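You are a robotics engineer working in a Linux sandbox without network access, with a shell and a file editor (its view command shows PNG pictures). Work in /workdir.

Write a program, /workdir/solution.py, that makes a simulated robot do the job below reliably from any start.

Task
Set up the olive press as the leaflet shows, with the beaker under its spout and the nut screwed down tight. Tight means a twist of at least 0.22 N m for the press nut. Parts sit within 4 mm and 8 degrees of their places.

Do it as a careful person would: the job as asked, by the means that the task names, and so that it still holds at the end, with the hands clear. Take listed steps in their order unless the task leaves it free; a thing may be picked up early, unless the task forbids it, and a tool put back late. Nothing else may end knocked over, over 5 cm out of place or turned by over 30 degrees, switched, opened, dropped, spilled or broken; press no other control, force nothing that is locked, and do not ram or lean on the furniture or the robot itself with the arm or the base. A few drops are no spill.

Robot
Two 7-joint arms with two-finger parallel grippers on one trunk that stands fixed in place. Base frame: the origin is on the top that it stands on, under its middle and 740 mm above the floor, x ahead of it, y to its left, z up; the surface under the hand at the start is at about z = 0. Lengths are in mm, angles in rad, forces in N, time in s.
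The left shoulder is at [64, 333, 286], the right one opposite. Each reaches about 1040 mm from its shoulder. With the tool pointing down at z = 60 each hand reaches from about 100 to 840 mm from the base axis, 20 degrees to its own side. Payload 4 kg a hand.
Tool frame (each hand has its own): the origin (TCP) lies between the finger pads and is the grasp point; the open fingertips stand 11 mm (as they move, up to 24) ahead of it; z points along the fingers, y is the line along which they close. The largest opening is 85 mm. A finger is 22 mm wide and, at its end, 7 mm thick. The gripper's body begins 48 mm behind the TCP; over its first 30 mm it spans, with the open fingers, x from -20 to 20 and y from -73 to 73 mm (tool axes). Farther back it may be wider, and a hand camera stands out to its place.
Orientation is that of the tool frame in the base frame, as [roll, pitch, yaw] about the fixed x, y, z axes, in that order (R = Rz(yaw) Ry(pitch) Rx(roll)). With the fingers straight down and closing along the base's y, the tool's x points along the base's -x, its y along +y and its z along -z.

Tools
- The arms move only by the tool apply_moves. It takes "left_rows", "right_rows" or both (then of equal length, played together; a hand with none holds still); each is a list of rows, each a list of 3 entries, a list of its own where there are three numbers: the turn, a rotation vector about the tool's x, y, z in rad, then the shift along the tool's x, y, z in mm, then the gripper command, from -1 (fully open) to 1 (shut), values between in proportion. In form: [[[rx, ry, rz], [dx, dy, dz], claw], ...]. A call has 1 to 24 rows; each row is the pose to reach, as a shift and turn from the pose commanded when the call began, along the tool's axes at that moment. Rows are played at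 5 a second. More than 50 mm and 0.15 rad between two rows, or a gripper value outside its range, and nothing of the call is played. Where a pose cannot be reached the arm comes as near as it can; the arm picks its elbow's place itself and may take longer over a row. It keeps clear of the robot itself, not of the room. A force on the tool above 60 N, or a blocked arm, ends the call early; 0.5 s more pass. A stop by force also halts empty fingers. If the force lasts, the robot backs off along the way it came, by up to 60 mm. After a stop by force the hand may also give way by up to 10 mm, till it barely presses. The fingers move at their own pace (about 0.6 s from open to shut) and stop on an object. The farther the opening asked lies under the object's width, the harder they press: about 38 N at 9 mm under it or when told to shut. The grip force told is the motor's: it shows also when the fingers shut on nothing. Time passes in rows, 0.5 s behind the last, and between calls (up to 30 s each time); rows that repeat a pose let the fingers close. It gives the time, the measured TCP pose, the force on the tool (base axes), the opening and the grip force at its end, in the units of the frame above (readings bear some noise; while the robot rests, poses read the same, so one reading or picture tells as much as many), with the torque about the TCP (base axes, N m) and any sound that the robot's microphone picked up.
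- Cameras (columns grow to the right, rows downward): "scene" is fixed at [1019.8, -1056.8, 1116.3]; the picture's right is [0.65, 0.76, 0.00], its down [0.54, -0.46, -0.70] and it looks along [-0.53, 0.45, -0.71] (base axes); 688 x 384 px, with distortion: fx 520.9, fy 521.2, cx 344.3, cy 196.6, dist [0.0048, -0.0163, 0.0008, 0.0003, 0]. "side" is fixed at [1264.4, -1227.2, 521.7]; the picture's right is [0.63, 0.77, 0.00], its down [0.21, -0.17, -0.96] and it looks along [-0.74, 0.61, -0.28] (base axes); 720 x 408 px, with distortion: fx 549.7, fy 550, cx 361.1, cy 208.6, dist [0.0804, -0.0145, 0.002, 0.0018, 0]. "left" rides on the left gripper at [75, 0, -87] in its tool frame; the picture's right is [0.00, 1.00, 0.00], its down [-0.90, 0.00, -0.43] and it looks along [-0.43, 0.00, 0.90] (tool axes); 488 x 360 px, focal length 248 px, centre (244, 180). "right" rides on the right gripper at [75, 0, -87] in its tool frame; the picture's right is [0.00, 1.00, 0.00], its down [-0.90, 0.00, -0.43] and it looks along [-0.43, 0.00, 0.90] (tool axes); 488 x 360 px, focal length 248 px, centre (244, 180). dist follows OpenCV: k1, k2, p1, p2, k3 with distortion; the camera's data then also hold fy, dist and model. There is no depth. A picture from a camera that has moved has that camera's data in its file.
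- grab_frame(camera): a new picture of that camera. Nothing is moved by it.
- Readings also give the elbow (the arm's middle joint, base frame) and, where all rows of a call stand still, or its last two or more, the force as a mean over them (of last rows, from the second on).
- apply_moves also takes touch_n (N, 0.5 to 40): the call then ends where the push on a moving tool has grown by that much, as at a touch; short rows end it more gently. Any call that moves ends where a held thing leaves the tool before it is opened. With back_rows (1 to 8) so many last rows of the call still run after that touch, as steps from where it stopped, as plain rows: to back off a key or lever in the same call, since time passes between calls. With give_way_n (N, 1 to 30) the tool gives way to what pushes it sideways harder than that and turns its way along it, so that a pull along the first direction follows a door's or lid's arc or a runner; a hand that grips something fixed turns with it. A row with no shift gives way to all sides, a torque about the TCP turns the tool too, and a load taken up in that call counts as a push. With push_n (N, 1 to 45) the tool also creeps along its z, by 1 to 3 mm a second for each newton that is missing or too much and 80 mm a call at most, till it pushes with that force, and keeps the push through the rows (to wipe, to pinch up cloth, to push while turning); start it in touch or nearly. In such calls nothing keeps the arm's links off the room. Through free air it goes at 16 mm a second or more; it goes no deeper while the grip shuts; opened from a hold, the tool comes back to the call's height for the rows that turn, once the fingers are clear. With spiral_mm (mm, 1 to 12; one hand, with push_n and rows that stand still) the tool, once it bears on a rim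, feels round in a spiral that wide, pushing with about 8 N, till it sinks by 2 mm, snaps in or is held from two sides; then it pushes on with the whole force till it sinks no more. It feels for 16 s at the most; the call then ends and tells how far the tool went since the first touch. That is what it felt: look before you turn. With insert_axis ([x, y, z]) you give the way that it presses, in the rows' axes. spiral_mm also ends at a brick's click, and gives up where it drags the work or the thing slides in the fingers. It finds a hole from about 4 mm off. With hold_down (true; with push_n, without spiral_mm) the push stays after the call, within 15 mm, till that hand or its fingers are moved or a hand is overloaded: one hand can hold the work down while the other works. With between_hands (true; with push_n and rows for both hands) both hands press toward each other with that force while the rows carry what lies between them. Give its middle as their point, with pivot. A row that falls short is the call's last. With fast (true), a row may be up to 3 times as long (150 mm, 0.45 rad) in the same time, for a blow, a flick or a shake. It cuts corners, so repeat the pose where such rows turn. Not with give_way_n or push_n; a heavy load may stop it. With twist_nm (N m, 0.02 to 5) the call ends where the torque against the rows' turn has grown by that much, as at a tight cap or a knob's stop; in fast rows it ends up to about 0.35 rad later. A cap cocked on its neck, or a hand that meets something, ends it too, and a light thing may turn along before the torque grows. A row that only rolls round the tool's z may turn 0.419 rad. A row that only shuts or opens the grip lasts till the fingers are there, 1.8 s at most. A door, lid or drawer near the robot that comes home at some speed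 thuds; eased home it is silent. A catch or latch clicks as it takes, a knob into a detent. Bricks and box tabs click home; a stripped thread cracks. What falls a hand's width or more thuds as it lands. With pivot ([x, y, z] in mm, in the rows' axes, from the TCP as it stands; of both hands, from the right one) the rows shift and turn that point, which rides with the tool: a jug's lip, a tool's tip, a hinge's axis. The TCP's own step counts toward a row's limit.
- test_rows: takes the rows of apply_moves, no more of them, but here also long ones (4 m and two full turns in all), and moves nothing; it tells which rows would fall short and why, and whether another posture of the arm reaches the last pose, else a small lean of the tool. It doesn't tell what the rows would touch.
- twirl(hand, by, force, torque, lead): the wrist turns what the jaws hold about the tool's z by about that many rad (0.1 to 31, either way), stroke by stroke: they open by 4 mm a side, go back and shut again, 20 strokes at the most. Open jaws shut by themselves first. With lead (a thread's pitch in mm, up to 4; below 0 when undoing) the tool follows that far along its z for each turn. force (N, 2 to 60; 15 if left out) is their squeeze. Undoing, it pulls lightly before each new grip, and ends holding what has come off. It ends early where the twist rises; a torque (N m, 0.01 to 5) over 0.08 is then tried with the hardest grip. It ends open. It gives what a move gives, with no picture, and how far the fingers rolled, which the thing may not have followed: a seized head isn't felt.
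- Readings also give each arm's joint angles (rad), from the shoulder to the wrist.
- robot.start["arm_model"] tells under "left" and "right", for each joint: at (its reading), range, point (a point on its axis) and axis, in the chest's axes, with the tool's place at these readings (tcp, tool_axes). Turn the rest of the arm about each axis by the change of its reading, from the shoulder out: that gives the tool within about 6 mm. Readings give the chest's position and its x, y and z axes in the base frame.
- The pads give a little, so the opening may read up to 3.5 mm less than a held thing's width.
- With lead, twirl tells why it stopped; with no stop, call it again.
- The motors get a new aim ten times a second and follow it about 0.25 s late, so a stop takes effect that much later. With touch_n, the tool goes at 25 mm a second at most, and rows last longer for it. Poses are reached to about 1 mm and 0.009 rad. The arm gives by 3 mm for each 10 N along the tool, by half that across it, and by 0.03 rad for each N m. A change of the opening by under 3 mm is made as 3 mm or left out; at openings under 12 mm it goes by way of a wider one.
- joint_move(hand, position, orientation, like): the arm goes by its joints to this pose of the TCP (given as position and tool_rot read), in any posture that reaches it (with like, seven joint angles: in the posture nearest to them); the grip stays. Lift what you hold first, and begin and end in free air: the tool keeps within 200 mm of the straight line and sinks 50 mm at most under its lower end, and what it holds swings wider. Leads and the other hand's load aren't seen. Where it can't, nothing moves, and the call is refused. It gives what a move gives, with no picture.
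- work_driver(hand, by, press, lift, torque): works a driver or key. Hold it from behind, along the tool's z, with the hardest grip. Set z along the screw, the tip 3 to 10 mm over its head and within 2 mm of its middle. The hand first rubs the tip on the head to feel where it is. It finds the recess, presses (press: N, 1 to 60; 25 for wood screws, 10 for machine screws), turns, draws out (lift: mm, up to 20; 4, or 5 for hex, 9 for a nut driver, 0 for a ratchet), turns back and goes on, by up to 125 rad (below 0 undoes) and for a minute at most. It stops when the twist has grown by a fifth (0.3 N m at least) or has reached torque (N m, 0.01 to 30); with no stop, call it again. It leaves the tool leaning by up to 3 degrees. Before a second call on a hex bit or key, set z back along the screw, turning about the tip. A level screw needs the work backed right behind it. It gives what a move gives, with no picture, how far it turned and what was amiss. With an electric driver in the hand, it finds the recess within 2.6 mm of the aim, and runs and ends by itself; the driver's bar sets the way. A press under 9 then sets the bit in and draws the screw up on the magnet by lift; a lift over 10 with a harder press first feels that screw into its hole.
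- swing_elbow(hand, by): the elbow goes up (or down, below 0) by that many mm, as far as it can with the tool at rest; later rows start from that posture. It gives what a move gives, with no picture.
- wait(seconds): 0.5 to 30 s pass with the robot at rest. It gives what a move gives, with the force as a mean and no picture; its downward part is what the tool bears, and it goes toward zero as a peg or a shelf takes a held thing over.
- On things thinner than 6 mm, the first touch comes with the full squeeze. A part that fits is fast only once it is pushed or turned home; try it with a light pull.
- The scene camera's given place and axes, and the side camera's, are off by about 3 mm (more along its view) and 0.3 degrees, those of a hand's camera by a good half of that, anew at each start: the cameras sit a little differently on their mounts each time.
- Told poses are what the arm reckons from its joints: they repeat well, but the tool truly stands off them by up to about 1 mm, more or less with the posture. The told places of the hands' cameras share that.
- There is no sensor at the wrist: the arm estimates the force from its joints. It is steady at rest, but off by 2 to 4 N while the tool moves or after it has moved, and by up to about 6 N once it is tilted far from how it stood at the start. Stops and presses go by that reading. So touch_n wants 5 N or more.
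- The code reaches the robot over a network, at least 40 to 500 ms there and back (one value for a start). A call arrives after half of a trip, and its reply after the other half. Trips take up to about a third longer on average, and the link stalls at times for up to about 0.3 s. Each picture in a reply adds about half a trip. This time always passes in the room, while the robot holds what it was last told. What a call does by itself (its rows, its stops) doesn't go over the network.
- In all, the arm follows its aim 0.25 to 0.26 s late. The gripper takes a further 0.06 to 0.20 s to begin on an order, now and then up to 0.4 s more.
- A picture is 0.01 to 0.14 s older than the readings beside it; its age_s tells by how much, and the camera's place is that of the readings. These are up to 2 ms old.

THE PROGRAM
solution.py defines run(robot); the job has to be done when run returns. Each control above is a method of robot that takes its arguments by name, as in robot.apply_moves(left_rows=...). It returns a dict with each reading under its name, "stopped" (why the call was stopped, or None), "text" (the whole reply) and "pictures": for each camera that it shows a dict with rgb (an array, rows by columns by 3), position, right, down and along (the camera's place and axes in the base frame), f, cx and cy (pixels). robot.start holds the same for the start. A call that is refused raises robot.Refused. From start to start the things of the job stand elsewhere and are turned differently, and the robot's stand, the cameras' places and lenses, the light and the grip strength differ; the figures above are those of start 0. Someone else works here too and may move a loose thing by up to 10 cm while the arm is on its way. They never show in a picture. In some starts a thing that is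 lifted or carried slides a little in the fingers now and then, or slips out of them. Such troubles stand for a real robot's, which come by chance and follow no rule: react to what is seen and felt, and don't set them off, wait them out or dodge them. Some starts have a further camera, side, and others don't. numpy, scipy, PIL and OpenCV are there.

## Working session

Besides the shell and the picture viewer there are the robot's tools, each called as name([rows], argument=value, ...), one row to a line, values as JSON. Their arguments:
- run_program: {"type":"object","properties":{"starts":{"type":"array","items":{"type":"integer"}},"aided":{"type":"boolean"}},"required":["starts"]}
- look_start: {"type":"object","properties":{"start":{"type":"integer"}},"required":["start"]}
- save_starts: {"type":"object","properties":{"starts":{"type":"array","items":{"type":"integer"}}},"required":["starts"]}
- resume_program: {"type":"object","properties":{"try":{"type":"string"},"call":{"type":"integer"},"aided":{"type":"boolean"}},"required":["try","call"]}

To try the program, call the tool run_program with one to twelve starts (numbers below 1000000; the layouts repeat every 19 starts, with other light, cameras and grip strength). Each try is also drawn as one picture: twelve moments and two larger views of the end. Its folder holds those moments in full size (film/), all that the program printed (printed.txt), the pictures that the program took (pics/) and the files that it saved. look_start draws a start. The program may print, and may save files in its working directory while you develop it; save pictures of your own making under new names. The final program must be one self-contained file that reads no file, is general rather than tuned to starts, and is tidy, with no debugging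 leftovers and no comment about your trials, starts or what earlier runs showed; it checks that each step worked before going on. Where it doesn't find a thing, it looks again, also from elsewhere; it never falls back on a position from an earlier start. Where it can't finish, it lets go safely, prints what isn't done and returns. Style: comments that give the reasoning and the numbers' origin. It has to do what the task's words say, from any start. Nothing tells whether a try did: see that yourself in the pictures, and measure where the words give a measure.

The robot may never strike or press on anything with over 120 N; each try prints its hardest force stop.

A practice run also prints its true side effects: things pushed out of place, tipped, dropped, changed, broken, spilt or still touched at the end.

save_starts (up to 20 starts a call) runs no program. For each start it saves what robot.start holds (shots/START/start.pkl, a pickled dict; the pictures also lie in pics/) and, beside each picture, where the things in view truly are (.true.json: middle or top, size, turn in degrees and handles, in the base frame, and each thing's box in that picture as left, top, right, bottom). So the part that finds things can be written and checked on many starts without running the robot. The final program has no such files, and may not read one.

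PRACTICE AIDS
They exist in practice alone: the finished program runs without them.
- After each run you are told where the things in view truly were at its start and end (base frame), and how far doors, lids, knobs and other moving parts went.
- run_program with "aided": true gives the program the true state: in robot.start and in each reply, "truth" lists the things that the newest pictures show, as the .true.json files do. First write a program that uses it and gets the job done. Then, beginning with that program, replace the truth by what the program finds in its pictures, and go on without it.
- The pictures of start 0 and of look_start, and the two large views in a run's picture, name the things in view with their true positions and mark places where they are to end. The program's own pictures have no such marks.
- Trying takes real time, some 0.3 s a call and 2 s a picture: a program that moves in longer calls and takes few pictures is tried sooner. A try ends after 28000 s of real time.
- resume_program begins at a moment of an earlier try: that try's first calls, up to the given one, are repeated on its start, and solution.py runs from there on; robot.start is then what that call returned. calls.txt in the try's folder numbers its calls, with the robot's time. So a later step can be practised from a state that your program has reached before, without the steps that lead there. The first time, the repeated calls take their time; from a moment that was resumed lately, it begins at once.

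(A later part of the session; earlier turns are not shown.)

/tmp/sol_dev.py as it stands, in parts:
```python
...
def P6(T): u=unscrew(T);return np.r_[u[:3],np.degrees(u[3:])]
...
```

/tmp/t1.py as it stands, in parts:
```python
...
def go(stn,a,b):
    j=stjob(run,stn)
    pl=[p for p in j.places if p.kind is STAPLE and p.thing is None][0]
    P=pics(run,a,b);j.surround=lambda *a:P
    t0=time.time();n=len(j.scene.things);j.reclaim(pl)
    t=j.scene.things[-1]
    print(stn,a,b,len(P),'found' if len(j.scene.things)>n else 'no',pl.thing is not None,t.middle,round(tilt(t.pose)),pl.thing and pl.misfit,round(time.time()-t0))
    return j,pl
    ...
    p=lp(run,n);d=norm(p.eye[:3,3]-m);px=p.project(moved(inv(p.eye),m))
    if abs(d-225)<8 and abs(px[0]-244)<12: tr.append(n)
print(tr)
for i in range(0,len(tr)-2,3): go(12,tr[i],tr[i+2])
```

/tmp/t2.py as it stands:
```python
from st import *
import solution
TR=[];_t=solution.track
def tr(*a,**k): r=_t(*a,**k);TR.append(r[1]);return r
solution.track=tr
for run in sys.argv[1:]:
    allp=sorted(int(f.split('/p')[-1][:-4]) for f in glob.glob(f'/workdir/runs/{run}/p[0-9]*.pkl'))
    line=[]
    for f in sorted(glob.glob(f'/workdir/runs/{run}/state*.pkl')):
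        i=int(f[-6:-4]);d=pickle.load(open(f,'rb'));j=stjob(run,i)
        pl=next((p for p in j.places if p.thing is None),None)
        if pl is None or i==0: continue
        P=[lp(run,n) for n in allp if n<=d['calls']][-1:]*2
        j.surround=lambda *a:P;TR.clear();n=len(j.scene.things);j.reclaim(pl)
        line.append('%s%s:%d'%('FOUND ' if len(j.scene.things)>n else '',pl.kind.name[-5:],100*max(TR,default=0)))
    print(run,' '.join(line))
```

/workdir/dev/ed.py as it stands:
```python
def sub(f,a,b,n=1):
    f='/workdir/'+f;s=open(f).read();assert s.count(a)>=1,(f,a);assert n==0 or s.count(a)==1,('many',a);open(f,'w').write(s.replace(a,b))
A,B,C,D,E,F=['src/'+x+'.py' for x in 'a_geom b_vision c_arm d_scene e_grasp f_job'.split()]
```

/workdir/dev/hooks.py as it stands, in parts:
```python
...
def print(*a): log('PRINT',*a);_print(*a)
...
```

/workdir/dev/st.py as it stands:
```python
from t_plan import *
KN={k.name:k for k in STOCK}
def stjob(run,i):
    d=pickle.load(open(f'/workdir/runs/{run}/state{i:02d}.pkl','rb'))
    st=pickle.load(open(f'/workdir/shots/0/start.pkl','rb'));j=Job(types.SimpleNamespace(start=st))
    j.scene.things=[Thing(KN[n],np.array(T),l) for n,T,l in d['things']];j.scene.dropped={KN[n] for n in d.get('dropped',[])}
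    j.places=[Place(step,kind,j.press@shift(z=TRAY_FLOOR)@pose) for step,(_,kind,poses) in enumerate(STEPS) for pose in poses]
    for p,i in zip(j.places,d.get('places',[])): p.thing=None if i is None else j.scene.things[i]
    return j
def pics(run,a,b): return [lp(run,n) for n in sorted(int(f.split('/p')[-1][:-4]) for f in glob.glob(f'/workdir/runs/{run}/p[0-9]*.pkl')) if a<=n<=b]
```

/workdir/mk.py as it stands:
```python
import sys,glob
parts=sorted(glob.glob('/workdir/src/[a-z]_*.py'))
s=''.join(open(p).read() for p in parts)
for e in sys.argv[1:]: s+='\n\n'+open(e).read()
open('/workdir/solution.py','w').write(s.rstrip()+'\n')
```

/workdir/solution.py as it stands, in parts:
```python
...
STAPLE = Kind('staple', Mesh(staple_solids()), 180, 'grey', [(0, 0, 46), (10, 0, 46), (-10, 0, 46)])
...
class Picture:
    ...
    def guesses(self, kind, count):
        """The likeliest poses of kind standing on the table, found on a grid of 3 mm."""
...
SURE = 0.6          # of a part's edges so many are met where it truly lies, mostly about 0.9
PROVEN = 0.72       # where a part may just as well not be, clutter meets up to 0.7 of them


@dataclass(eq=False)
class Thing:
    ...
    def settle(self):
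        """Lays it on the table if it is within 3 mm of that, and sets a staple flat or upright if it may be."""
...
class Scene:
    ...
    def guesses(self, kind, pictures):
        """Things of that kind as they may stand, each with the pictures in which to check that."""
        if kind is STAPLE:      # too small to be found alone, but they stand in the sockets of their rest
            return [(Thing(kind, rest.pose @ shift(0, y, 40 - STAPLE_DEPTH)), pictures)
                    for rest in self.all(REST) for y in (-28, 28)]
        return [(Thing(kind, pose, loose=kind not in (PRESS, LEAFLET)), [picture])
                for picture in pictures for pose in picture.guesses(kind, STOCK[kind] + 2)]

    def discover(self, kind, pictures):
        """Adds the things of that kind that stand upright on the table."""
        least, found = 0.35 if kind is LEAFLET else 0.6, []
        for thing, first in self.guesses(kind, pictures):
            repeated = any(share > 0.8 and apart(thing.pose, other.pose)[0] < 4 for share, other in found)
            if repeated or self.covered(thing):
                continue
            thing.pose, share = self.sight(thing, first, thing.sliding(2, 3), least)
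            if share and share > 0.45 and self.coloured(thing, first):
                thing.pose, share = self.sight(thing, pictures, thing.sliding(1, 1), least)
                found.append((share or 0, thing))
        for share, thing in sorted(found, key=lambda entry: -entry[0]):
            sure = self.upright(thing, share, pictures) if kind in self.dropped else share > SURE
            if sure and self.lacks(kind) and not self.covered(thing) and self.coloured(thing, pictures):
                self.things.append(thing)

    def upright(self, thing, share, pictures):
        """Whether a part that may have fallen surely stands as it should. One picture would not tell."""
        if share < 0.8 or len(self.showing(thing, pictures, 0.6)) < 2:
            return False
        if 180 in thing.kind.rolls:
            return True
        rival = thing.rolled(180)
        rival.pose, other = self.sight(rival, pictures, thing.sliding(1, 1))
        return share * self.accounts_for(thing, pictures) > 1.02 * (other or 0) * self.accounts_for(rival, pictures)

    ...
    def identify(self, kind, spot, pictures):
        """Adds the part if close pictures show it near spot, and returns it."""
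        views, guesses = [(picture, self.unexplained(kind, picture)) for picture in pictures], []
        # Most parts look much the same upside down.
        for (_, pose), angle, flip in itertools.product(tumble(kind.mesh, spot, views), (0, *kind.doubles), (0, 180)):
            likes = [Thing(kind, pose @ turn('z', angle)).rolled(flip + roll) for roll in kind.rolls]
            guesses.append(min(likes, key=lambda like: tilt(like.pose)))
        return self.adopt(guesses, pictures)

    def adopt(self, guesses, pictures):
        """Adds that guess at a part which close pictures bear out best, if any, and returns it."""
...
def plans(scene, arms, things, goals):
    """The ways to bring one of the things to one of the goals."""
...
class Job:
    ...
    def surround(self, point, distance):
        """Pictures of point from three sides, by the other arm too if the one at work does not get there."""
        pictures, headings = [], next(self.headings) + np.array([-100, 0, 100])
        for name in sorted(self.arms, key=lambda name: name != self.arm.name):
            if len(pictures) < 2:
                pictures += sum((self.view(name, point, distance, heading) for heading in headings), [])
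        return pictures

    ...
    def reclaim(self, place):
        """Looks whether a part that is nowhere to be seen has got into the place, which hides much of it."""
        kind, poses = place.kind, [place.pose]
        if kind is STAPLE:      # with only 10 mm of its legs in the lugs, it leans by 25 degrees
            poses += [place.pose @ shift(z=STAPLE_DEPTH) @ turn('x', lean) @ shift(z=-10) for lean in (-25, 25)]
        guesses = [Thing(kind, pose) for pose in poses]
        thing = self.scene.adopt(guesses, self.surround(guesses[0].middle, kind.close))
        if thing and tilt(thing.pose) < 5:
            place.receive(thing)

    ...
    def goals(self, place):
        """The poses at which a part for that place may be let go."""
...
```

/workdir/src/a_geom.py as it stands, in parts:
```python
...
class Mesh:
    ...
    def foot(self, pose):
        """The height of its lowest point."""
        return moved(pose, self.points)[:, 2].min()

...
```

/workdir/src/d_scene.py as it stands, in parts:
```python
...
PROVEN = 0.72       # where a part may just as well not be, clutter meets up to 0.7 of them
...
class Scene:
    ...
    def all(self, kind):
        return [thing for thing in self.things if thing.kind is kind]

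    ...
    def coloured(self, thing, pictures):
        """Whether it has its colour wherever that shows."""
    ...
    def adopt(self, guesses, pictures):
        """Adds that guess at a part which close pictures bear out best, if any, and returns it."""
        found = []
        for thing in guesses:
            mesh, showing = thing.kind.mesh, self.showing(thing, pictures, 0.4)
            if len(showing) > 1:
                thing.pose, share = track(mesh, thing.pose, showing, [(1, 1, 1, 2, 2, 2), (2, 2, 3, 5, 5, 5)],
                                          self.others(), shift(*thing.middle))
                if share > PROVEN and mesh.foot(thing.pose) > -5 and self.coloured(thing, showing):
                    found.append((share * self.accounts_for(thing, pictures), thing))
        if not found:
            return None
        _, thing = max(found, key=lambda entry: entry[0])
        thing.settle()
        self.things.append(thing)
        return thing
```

```bash
cd /workdir; export OMP_NUM_THREADS=1 PYTHONPATH=$PYTHONPATH:dev; cat > /tmp/e1.py <<'EOF'
from ed import *
sub(D,'''                if share > PROVEN and mesh.foot(thing.pose) > -5 and self.coloured(thing, showing):
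''','''                new = all(norm(thing.middle - known.middle) > 8 for known in self.all(thing.kind))
                if share > PROVEN and new and mesh.foot(thing.pose) > -5 and self.coloured(thing, showing):
''')
EOF
python3 /tmp/e1.py; python3 mk.py; sed -i 's/\[-1:\]\*2/[-3:]/; s/100\*max(TR,default=0)))/100*max(TR,default=0))+(str(P6(inv(pl.pose)@j.scene.things[-1].pose)) if len(j.scene.things)>n else ""))/' /tmp/t2.py; python3 /tmp/t2.py 035_start83 035_start86 033_start76 033_start77 033_start78 033_start79 033_start80 028_start54 028_start55 028_start56 028_start57 028_start58 028_start59 027_start64 027_start65 027_start66
```

```text
035_start83 mat:0 mat:0 mat:0 mat:43 mat:42 mat:0 mat:0  half:44  half:32  half:0 taple:0 taple:66 plate:61 plate:68 block:32 block:29 block:0 block:40  disc:34 nut:30
035_start86 mat:11 mat:45 mat:97  half:26  half:43  half:0 taple:0 taple:61 plate:57 taple:70 FOUND taple:92[-0.8  3.8 17.3 25.2  0.6  0.7] taple:0 taple:0 taple:0 FOUND taple:79[ 0.4  2.8  0.1 -0.  -0.   1.4] taple:0 taple:0 taple:0 taple:0 taple:0 taple:0
033_start76 mat:0 mat:57 mat:63  half:40  half:57  half:0  half:40  half:0  half:0  half:0  half:0  half:0  half:0
033_start77 mat:0 mat:48 mat:54  half:37  half:51  half:0  half:0  half:37 taple:0 taple:0 taple:0 taple:72 plate:0 plate:0 plate:58 plate:58 plate:0 plate:60 block:29 block:38 block:0 block:45  disc:36 nut:40 nut:0 nut:0
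033_start78 eaker:0 mat:0 eaker:38 mat:0 mat:60 mat:55  half:40  half:57  half:0  half:0  half:0  half:0  half:50 taple:0 taple:61 taple:0 taple:0 taple:0 taple:0 plate:0 plate:65 plate:0 block:53 block:49 block:47 block:0 block:57  disc:48 nut:51 nut:0 nut:0
033_start79 mat:0 mat:0 mat:46 mat:64 mat:60  half:57  half:59  half:0  half:0  half:0  half:0  half:0 taple:62 taple:0 taple:0 taple:0 taple:0 plate:78 plate:71 plate:61 plate:0 plate:0 plate:0 plate:0 block:54 block:51 block:57 block:0 block:44  disc:42 nut:45 nut:0
033_start80 mat:0 mat:45 mat:63  half:29  half:51  half:0  half:35  half:36  half:31  half:39  half:0  half:35  half:40
028_start54 mat:0 mat:63 mat:61 mat:0  half:40  half:62  half:0 taple:71 taple:64 taple:70 taple:70 taple:73 taple:75 taple:67 taple:69 taple:65 taple:71 taple:70 taple:75 taple:80 taple:80 taple:69
028_start55 mat:0 mat:46 mat:47 mat:0  half:39  half:38  half:54  half:0  half:0 taple:0 taple:0 taple:0 taple:0 taple:0 taple:78 plate:62 plate:60 plate:0 block:37 block:0 block:33 block:52 block:44  disc:34 nut:34 nut:0
028_start56 mat:0 mat:44 mat:97 mat:0  half:33  half:47  half:49 taple:34 taple:0 taple:0 taple:0 taple:0 plate:58 plate:55 block:38 block:30 block:0 block:48  disc:0 nut:39
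028_start57 mat:0 mat:0 mat:52 mat:53  half:35  half:43  half:0  half:57 taple:0 taple:0 taple:0 taple:66 plate:0 plate:55 plate:55
028_start58 mat:0 mat:59 mat:63  half:47  half:59  half:0  half:48  half:44  half:54  half:0  half:0  half:42 taple:0 taple:0 taple:79 plate:0 plate:0 plate:62 plate:0 block:55 block:49 block:48 block:52 block:53  disc:38  disc:0 nut:43
028_start59 mat:19 mat:57 mat:54  half:38  half:59  half:0  half:53 taple:0 taple:0 taple:0 taple:0 plate:0 plate:69 plate:0 plate:0 block:49 block:50 block:0 block:50 block:59 block:59 block:55 block:54 block:60 block:49 block:57 block:56 block:49 block:56
027_start64 mat:0 mat:0 FOUND mat:72[-0.8  0.4 -1.4  1.6  0.2 -0.4] FOUND mat:76[-1.  -0.2 -1.   1.6 -0.5 -0.4]  half:53  half:72  half:0  half:0  half:0 taple:76 taple:0 plate:80 plate:55 plate:0 block:68 block:65 block:0 block:0 block:44  disc:29 nut:59
027_start65 mat:0 mat:64 mat:66  half:43  half:63  half:54  half:0 taple:0 taple:0 taple:0 taple:70 taple:0 taple:0 taple:84 taple:0 taple:0 taple:83 taple:75 taple:0 taple:88 taple:77 taple:0
027_start66 eaker:0 eaker:0 mat:0 mat:69 mat:96  half:42  half:61  half:0  half:0  half:0  half:0  half:0  half:0  half:41  half:0 taple:0 taple:0 taple:53 plate:58 plate:60 plate:0 block:55 block:49 block:50 block:0 block:46 block:58 block:63  disc:38 nut:54
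```

```bash
cd /workdir; export OMP_NUM_THREADS=1 PYTHONPATH=$PYTHONPATH:dev; cat > /tmp/e1.py <<'EOF'
from ed import *
sub(D,'''        return self.adopt(guesses, pictures)

    def adopt(self, guesses, pictures):''','''        return self.adopt(guesses, pictures, PROVEN)

    def adopt(self, guesses, pictures, least):''')
sub(D,'if share > PROVEN and new and','if share > least and new and')
sub(D,'''PROVEN = 0.72       # where a part may just as well not be, clutter meets up to 0.7 of them
''','''PROVEN = 0.72       # where a part may just as well not be, clutter meets up to 0.7 of them
CERTAIN = 0.8       # the parts in the press, or the part's own edges when it is upside down, meet a few more
''')
sub(D,'repeated = any(share > 0.8 and','repeated = any(share > CERTAIN and')
sub(D,'if share < 0.8 or len(','if share < CERTAIN or len(')
sub(F,'self.surround(guesses[0].middle, kind.close))','self.surround(guesses[0].middle, kind.close), CERTAIN)')
EOF
python3 /tmp/e1.py; python3 mk.py; sed -i 's/^def go/import solution;TR=[];_t=solution.track\ndef tr(*a,**k): r=_t(*a,**k);TR.append(round(100*r[1]));return r\nsolution.track=tr\ndef go/; s/round(time.time()-t0))/TR[-3:])/; s/^tr=\[\]/trr=[]/; s/tr.append(n)/trr.append(n)/; s/print(tr)/print(trr)/; s/len(tr)-2,3): go(12,tr\[i\],tr\[i+2\])/len(trr)-2,3): go(12,trr[i],trr[i+2])/' /tmp/t1.py; python3 /tmp/t1.py; awk 'length>120' solution.py; python3 -m pyflakes solution.py 2>&1 | head
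```

```text
10 546 559 3 no False [ 373.3 -299.6   41.3] 1 None [61, 60, 76]
10 521 534 3 no False [ 373.3 -299.6   41.3] 1 None [59, 54, 72]
12 790 803 3 no False [ 373.3 -299.6   41.3] 1 None [63, 60, 79]
[991, 997, 1004, 1191, 1197, 1203, 1399, 1405, 1412, 1604, 1610, 1617, 1781, 1787, 1794, 1983, 1989, 1996, 2184, 2190, 2197, 2383, 2389, 2396, 2584, 2590, 2597]
12 991 1004 3 no False [ 373.3 -299.6   41.3] 1 None [79, 58, 51]
12 1191 1203 3 found True [ 243.8 -379.6  139.7] 0 2.1286041068989543 [80, 59, 41]
12 1399 1412 3 found True [ 244.1 -380.2  141. ] 0 1.776245973701693 [84, 57, 57]
12 1604 1617 3 found True [ 243.6 -379.7  139.6] 0 2.112282561171371 [83, 57, 51]
12 1781 1794 3 found True [ 243.8 -380.3  141. ] 0 1.8287799024724245 [84, 63, 60]
12 1983 1996 3 no False [ 373.3 -299.6   41.3] 1 None [78, 58, 53]
12 2184 2197 3 found True [ 243.8 -379.8  139.7] 0 1.9555421203616745 [83, 53, 53]
12 2383 2396 3 found True [ 243.9 -379.8  140. ] 0 2.0145074981645656 [81, 60, 57]
12 2584 2597 3 found True [ 244.  -380.4  141.2] 0 1.840609776017798 [82, 55, 48]
python3.13: No module named pyflakes
```

```bash
cd /workdir; export OMP_NUM_THREADS=1 PYTHONPATH=$PYTHONPATH:dev; cat > /tmp/e1.py <<'EOF'
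from ed import *
sub(D,'''        return self.adopt(guesses, pictures, PROVEN)

    def adopt(self, guesses, pictures, least):''','''        return self.adopt(guesses, pictures)

    def adopt(self, guesses, pictures):''')
sub(D,'if share > least and new and','if share > PROVEN and new and')
sub(D,'''CERTAIN = 0.8       # the parts in the press, or the part's own edges when it is upside down, meet a few more
''','')
sub(D,'repeated = any(share > CERTAIN and','repeated = any(share > 0.8 and')
sub(D,'if share < CERTAIN or len(','if share < 0.8 or len(')
sub(F,'self.surround(guesses[0].middle, kind.close), CERTAIN)','self.surround(guesses[0].middle, kind.close))')
EOF
python3 /tmp/e1.py; python3 mk.py; python3 /tmp/t1.py | cut -c1-100; awk 'length>120' solution.py; diff solution.py solution_034.py | grep -c '^<'; cat dev/id_coll.py | head -40
```

```text
10 546 559 3 found False [ 244.2 -387.9  155.5] 27 None [61, 60, 76]
94 [('right', np.float64(15.6), True, 34), ('right', np.float64(15.6), True, 34), ('right', np.float
10 521 534 3 found False [ 244.7 -388.6  155.8] 25 None [59, 54, 72]
12 790 803 3 found False [ 244.2 -387.8  155.6] 27 None [63, 60, 79]
[991, 997, 1004, 1191, 1197, 1203, 1399, 1405, 1412, 1604, 1610, 1617, 1781, 1787, 1794, 1983, 1989,
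12 991 1004 3 found True [ 244.4 -380.3  142.4] 0 2.3178325907520314 [79, 58, 51]
12 1191 1203 3 found True [ 243.8 -379.6  139.7] 0 2.1286041068989543 [80, 59, 41]
12 1399 1412 3 found True [ 244.1 -380.2  141. ] 0 1.776245973701693 [84, 57, 57]
12 1604 1617 3 found True [ 243.6 -379.7  139.6] 0 2.112282561171371 [83, 57, 51]
12 1781 1794 3 found True [ 243.8 -380.3  141. ] 0 1.8287799024724245 [84, 63, 60]
12 1983 1996 3 found True [ 244.1 -380.3  141.8] 0 1.973884574851446 [78, 58, 53]
12 2184 2197 3 found True [ 243.8 -379.8  139.7] 0 1.9555421203616745 [83, 53, 53]
12 2383 2396 3 found True [ 243.9 -379.8  140. ] 0 2.0145074981645656 [81, 60, 57]
12 2584 2597 3 found True [ 244.  -380.4  141.2] 0 1.840609776017798 [82, 55, 48]
54
from st import *
import time
C=pickle.load(open('dev/id.pkl','rb'))
def load(c):
    j=stjob(c['run'],c['state']);sc=j.scene;kind=KN[c['kind']]
    sc.things=[t for t in sc.things if not (t.kind is kind and norm(t.middle-c['spot'])<50)]
    return sc,kind,[lp(c['run'],n) for n in c['ns']]
def count(sc,thing,pictures):
    n=0
    for p in pictures:
        e=inv(p.eye);n+=len(p.outline(thing.kind.mesh,e@thing.pose,[m.front(e@w) for m,w in sc.others(thing)])[0])
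    return n
if __name__=='__main__':
  out={}
  for i in [int(a) for a in sys.argv[2:]]:
    c=C[i];sc,kind,P=load(c);t0=time.time();mesh=kind.mesh;found=[]
    views=[(p,sc.unexplained(kind,p)) for p in P]
    for (score,pose),flip in itertools.product(tumble(mesh,c['spot'],views),(0,180)):
        thing=min((Thing(kind,pose).rolled(flip+roll) for roll in kind.rolls),key=lambda l:tilt(l.pose))
        sh=sc.showing(thing,P,0.4)
        if len(sh)>1:
            thing.pose,share=track(mesh,thing.pose,sh,[(1,1,1,2,2,2),(2,2,3,5,5,5)],sc.others(),shift(*thing.middle))
            found.append(dict(score=score,pose=thing.pose,share=share,n=count(sc,thing,sh),k=len(sh),col=sc.coloured(thing,sh),foot=mesh.foot(thing.pose)))
    out[i]=found;t=c['truth']
    print(i,c['kind'],'true tilt',t and t.get('tilt',0),'%.0fs'%(time.time()-t0),flush=True)
    for f in sorted(found,key=lambda f:-f['share'])[:6]: print('    tilt %3d share %.3f n %d k %d score %.2f foot %.1f'%(tilt(f['pose']),f['share'],f['n'],f['k'],f['score'],f['foot']),f['col'],flush=True)
    pickle.dump(out,open(sys.argv[1],'wb'))
```

```bash
cd /workdir; export OMP_NUM_THREADS=1 PYTHONPATH=$PYTHONPATH:dev; cat > /tmp/t3.py <<'EOF'
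from st import *
j=stjob('035_start86',9)
for pl in [p for p in j.places if p.kind is STAPLE]:
    t=pl.thing;print(pl.misfit);t.settle();print(pl.misfit,P6(inv(j.press)@t.pose))
    pls=sorted(plans(j.scene,j.arms.values(),[t],j.goals(pl)),key=lambda p:-p.merit)
    print(len(pls),[(p.arm.name,round(p.merit,1),round(np.degrees(np.arcsin(p.grasp.tool[2,0])))) for p in pls[:8]])
EOF
python3 /tmp/t3.py; python3 mk.py; cp solution.py solution_036.py; rm -rf src_036; cp -r src src_036; tail -22 solution.py | head -5
```

```text
2.3292121572788966
1.3289102490451667 [  1.7  83.2 118.    0.    0.   -1.2]
54 [('left', np.float64(14.7), 0), ('right', np.float64(14.1), 0), ('right', np.float64(14.1), 0), ('right', np.float64(12.4), -15), ('right', np.float64(11.7), -15), ('left', np.float64(11.3), 0), ('left', np.float64(11.2), -15), ('left', np.float64(10.9), 15)]
3.001783592698753
1.1953721715351184 [ -1.5 -83.1 117.7   0.    0.  178.2]
36 [('right', np.float64(12.0), 0), ('right', np.float64(12.0), 0), ('right', np.float64(11.5), -15), ('right', np.float64(11.3), -15), ('right', np.float64(10.0), 15), ('right', np.float64(9.8), 15), ('right', np.float64(9.0), -15), ('right', np.float64(8.7), -15)]
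        self.free_hand()
        for arm in self.arms.values():
            self.park(arm)
```

run_program(starts=[87,88,89,90,91])

```text
start 87: the program ran to its end; ended at 1272 s after 778 calls; force stops 0; side effects: none; picture: runs/036_start87/film.png
truly, at the start (base frame, mm): oil beaker middle [175.0, -669.0, 23.0], turned 93.0 degrees; filled press mat middle [424.0, -497.0, 12.0], turned 102.0 degrees; filled press mat middle [415.0, -683.0, 12.0], turned 82.0 degrees; basket half middle [194.0, -521.0, 40.0], turned 98.0 degrees; basket staple middle [302.0, -555.0, 37.0], turned 100.0 degrees; half plate middle [450.0, -114.0, 16.0], turned 79.0 degrees; basket half middle [166.0, -60.0, 40.0], turned 59.0 degrees; basket staple middle [292.0, -500.0, 37.0], turned 100.0 degrees; half plate middle [441.0, 33.0, 16.0], turned 98.0 degrees; press block middle [325.0, -140.0, 12.0], turned 108.0 degrees; press block middle [311.0, -74.0, 12.0], turned 87.0 degrees; press block middle [317.0, -28.0, 12.0], turned 88.0 degrees; press block middle [332.0, 21.0, 12.0], turned 92.0 degrees; thrust disc middle [289.0, -718.0, 9.0], turned 81.0 degrees; press nut middle [301.0, 140.0, 11.0], turned 172.0 degrees; staple rest middle [297.0, -527.0, 20.0], turned 100.0 degrees
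truly, at the end (base frame, mm): oil beaker middle [373.0, -300.0, 39.0], turned 68.0 degrees; filled press mat middle [244.0, -302.0, 87.0], turned 119.0 degrees; filled press mat middle [245.0, -299.0, 110.0], turned 36.0 degrees; basket half middle [282.0, -300.0, 115.0], turned -90.0 degrees; basket staple middle [244.0, -218.0, 140.0], turned -89.0 degrees; half plate middle [214.0, -299.0, 137.0], turned 90.0 degrees; basket half middle [207.0, -301.0, 115.0], turned 90.0 degrees; basket staple middle [245.0, -384.0, 140.0], turned 92.0 degrees; half plate middle [275.0, -300.0, 137.0], turned -89.0 degrees; press block middle [246.0, -269.0, 145.0], turned 90.0 degrees; press block middle [214.0, -300.0, 169.0], turned -179.0 degrees; press block middle [276.0, -299.0, 169.0], turned -179.0 degrees; press block middle [246.0, -331.0, 145.0], turned 90.0 degrees; thrust disc middle [244.0, -300.0, 190.0], turned 142.0 degrees; press nut middle [245.0, -300.0, 210.0], turned -17.0 degrees; staple rest middle [297.0, -527.0, 20.0], turned 100.0 degrees
The press is set up and its nut is tight.

start 88: the program ran to its end; ended at 1053 s after 671 calls; force stops 0; side effects: none; picture: runs/036_start88/film.png
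truly, at the start (base frame, mm): oil beaker middle [203.0, -708.0, 23.0], turned 108.0 degrees; filled press mat middle [416.0, -511.0, 12.0], turned 89.0 degrees; filled press mat middle [425.0, -663.0, 12.0], turned 99.0 degrees; basket half middle [200.0, -525.0, 40.0], turned 87.0 degrees; basket staple middle [302.0, -537.0, 37.0], turned 98.0 degrees; half plate middle [442.0, -105.0, 16.0], turned 85.0 degrees; basket half middle [168.0, -35.0, 40.0], turned 113.0 degrees; basket staple middle [295.0, -481.0, 37.0], turned 98.0 degrees; half plate middle [464.0, 88.0, 16.0], turned 86.0 degrees; press block middle [318.0, -139.0, 12.0], turned 93.0 degrees; press block middle [300.0, -76.0, 12.0], turned 82.0 degrees; press block middle [327.0, -8.0, 12.0], turned 89.0 degrees; press block middle [314.0, 42.0, 12.0], turned 96.0 degrees; thrust disc middle [295.0, -719.0, 9.0], turned 92.0 degrees; press nut middle [231.0, 132.0, 11.0], turned -178.0 degrees; staple rest middle [299.0, -509.0, 20.0], turned 98.0 degrees
truly, at the end (base frame, mm): oil beaker middle [374.0, -300.0, 39.0], turned -133.0 degrees; filled press mat middle [246.0, -299.0, 110.0], turned 104.0 degrees; filled press mat middle [246.0, -301.0, 87.0], turned 54.0 degrees; basket half middle [283.0, -299.0, 115.0], turned -90.0 degrees; basket staple middle [245.0, -217.0, 140.0], turned -90.0 degrees; half plate middle [213.0, -300.0, 137.0], turned 90.0 degrees; basket half middle [207.0, -299.0, 115.0], turned 90.0 degrees; basket staple middle [245.0, -382.0, 140.0], turned 90.0 degrees; half plate middle [276.0, -300.0, 137.0], turned -90.0 degrees; press block middle [246.0, -331.0, 145.0], turned 90.0 degrees; press block middle [246.0, -269.0, 145.0], turned 90.0 degrees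; press block middle [215.0, -299.0, 169.0], turned -179.0 degrees; press block middle [276.0, -299.0, 169.0], turned -180.0 degrees; thrust disc middle [246.0, -300.0, 190.0], turned 17.0 degrees; press nut middle [245.0, -300.0, 210.0], turned 158.0 degrees; leaflet middle [34.0, -723.0, 133.0], turned 88.0 degrees
The press is set up and its nut is tight.

start 89: the program ran to its end; ended at 1430 s after 711 calls; force stops 0; side effects: none; picture: runs/036_start89/film.png
truly, at the start (base frame, mm): oil beaker middle [191.0, -696.0, 23.0], turned 101.0 degrees; filled press mat middle [416.0, -521.0, 12.0], turned 80.0 degrees; filled press mat middle [429.0, -687.0, 12.0], turned 100.0 degrees; basket half middle [208.0, -549.0, 40.0], turned 84.0 degrees; basket staple middle [306.0, -552.0, 37.0], turned 96.0 degrees; half plate middle [457.0, -96.0, 16.0], turned 99.0 degrees; basket half middle [200.0, -40.0, 40.0], turned 92.0 degrees; basket staple middle [301.0, -496.0, 37.0], turned 96.0 degrees; half plate middle [461.0, 95.0, 16.0], turned 79.0 degrees; press block middle [303.0, -155.0, 12.0], turned 78.0 degrees; press block middle [304.0, -72.0, 12.0], turned 94.0 degrees; press block middle [347.0, -25.0, 12.0], turned 83.0 degrees; press block middle [359.0, 24.0, 12.0], turned 84.0 degrees; thrust disc middle [289.0, -712.0, 9.0], turned 93.0 degrees; press nut middle [270.0, 128.0, 11.0], turned -151.0 degrees; staple rest middle [303.0, -524.0, 20.0], turned 96.0 degrees
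truly, at the end (base frame, mm): oil beaker middle [374.0, -299.0, 39.0], turned -138.0 degrees; filled press mat middle [246.0, -299.0, 87.0], turned 96.0 degrees; filled press mat middle [246.0, -302.0, 110.0], turned 54.0 degrees; basket half middle [283.0, -300.0, 115.0], turned -90.0 degrees; basket staple middle [246.0, -217.0, 140.0], turned -90.0 degrees; half plate middle [214.0, -300.0, 137.0], turned 90.0 degrees; basket half middle [207.0, -301.0, 115.0], turned 90.0 degrees; basket staple middle [245.0, -382.0, 140.0], turned 90.0 degrees; half plate middle [276.0, -300.0, 137.0], turned -90.0 degrees; press block middle [246.0, -269.0, 145.0], turned 90.0 degrees; press block middle [214.0, -301.0, 169.0], turned 0.0 degrees; press block middle [276.0, -298.0, 169.0], turned -180.0 degrees; press block middle [247.0, -330.0, 145.0], turned 90.0 degrees; thrust disc middle [245.0, -299.0, 190.0], turned -145.0 degrees; press nut middle [245.0, -300.0, 210.0], turned 161.0 degrees; staple rest middle [303.0, -524.0, 20.0], turned 96.0 degrees
The press is set up and its nut is tight.

start 90: the program ran to its end; ended at 1344 s after 701 calls; force stops 0; side effects: none; picture: runs/036_start90/film.png
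truly, at the start (base frame, mm): oil beaker middle [194.0, -686.0, 23.0], turned 88.0 degrees; filled press mat middle [395.0, -480.0, 12.0], turned 90.0 degrees; filled press mat middle [421.0, -628.0, 12.0], turned 80.0 degrees; basket half middle [186.0, -526.0, 40.0], turned 89.0 degrees; basket staple middle [278.0, -511.0, 37.0], turned 78.0 degrees; half plate middle [451.0, -97.0, 16.0], turned 87.0 degrees; basket half middle [142.0, -53.0, 40.0], turned 73.0 degrees; basket staple middle [290.0, -456.0, 37.0], turned 78.0 degrees; half plate middle [459.0, 78.0, 16.0], turned 77.0 degrees; press block middle [300.0, -122.0, 12.0], turned 84.0 degrees; press block middle [349.0, -74.0, 12.0], turned 90.0 degrees; press block middle [279.0, -9.0, 12.0], turned 86.0 degrees; press block middle [330.0, 81.0, 12.0], turned 98.0 degrees; thrust disc middle [289.0, -724.0, 9.0], turned 105.0 degrees; press nut middle [167.0, 119.0, 11.0], turned -159.0 degrees; staple rest middle [284.0, -483.0, 20.0], turned 78.0 degrees
truly, at the end (base frame, mm): oil beaker middle [373.0, -299.0, 39.0], turned -153.0 degrees; filled press mat middle [246.0, -300.0, 87.0], turned 104.0 degrees; filled press mat middle [245.0, -298.0, 110.0], turned 35.0 degrees; basket half middle [283.0, -301.0, 115.0], turned -91.0 degrees; basket staple middle [244.0, -384.0, 140.0], turned 91.0 degrees; half plate middle [214.0, -300.0, 137.0], turned 90.0 degrees; basket half middle [207.0, -301.0, 115.0], turned 90.0 degrees; basket staple middle [245.0, -218.0, 140.0], turned -90.0 degrees; half plate middle [276.0, -300.0, 137.0], turned -90.0 degrees; press block middle [276.0, -298.0, 169.0], turned -180.0 degrees; press block middle [214.0, -299.0, 169.0], turned -180.0 degrees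; press block middle [246.0, -331.0, 145.0], turned 90.0 degrees; press block middle [246.0, -269.0, 145.0], turned 91.0 degrees; thrust disc middle [245.0, -300.0, 190.0], turned -60.0 degrees; press nut middle [245.0, -300.0, 210.0], turned 154.0 degrees
The press is set up and its nut is tight.

start 91: the program ran to its end; ended at 1299 s after 747 calls; force stops 0; side effects: none; picture: runs/036_start91/film.png
truly, at the start (base frame, mm): oil beaker middle [207.0, -715.0, 23.0], turned 86.0 degrees; filled press mat middle [407.0, -479.0, 12.0], turned 89.0 degrees; filled press mat middle [426.0, -648.0, 12.0], turned 103.0 degrees; basket half middle [173.0, -522.0, 40.0], turned 71.0 degrees; basket staple middle [286.0, -550.0, 37.0], turned 90.0 degrees; half plate middle [446.0, -115.0, 16.0], turned 86.0 degrees; basket half middle [162.0, -79.0, 40.0], turned 60.0 degrees; basket staple middle [285.0, -494.0, 37.0], turned 90.0 degrees; half plate middle [420.0, 58.0, 16.0], turned 101.0 degrees; press block middle [301.0, -152.0, 12.0], turned 79.0 degrees; press block middle [318.0, -80.0, 12.0], turned 99.0 degrees; press block middle [299.0, -20.0, 12.0], turned 90.0 degrees; press block middle [294.0, 84.0, 12.0], turned 91.0 degrees; thrust disc middle [301.0, -645.0, 9.0], turned 89.0 degrees; press nut middle [168.0, 134.0, 11.0], turned 150.0 degrees; staple rest middle [285.0, -522.0, 20.0], turned 90.0 degrees
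truly, at the end (base frame, mm): oil beaker middle [374.0, -301.0, 39.0], turned -107.0 degrees; filled press mat middle [248.0, -300.0, 87.0], turned 104.0 degrees; filled press mat middle [245.0, -298.0, 110.0], turned 120.0 degrees; basket half middle [283.0, -302.0, 115.0], turned -90.0 degrees; basket staple middle [246.0, -219.0, 140.0], turned -92.0 degrees; half plate middle [214.0, -300.0, 137.0], turned 90.0 degrees; basket half middle [208.0, -301.0, 115.0], turned 90.0 degrees; basket staple middle [246.0, -383.0, 140.0], turned -92.0 degrees; half plate middle [277.0, -300.0, 137.0], turned -91.0 degrees; press block middle [277.0, -300.0, 169.0], turned -179.0 degrees; press block middle [248.0, -331.0, 145.0], turned 90.0 degrees; press block middle [216.0, -299.0, 169.0], turned -180.0 degrees; press block middle [247.0, -269.0, 145.0], turned 90.0 degrees; thrust disc middle [246.0, -299.0, 190.0], turned -151.0 degrees; press nut middle [245.0, -300.0, 210.0], turned -19.0 degrees; staple rest middle [285.0, -522.0, 20.0], turned 90.0 degrees
Setback: the mat has slid too far for the hand to get in with it.
The press is set up and its nut is tight.
```

```bash
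cd /workdir; cmp solution.py solution_036.py && echo same; ls runs/036_start87; cat runs/036_start87/printed.txt; ls runs/036_start87/film
```

```text
same
calls.txt
film
film.png
pics
printed.txt
solution.py
The press is set up and its nut is tight.
00_0s.png
01_33s.png
02_81s.png
03_114s.png
04_213s.png
05_300s.png
06_462s.png
07_636s.png
08_784s.png
09_922s.png
10_1135s.png
11_1272s.png
```

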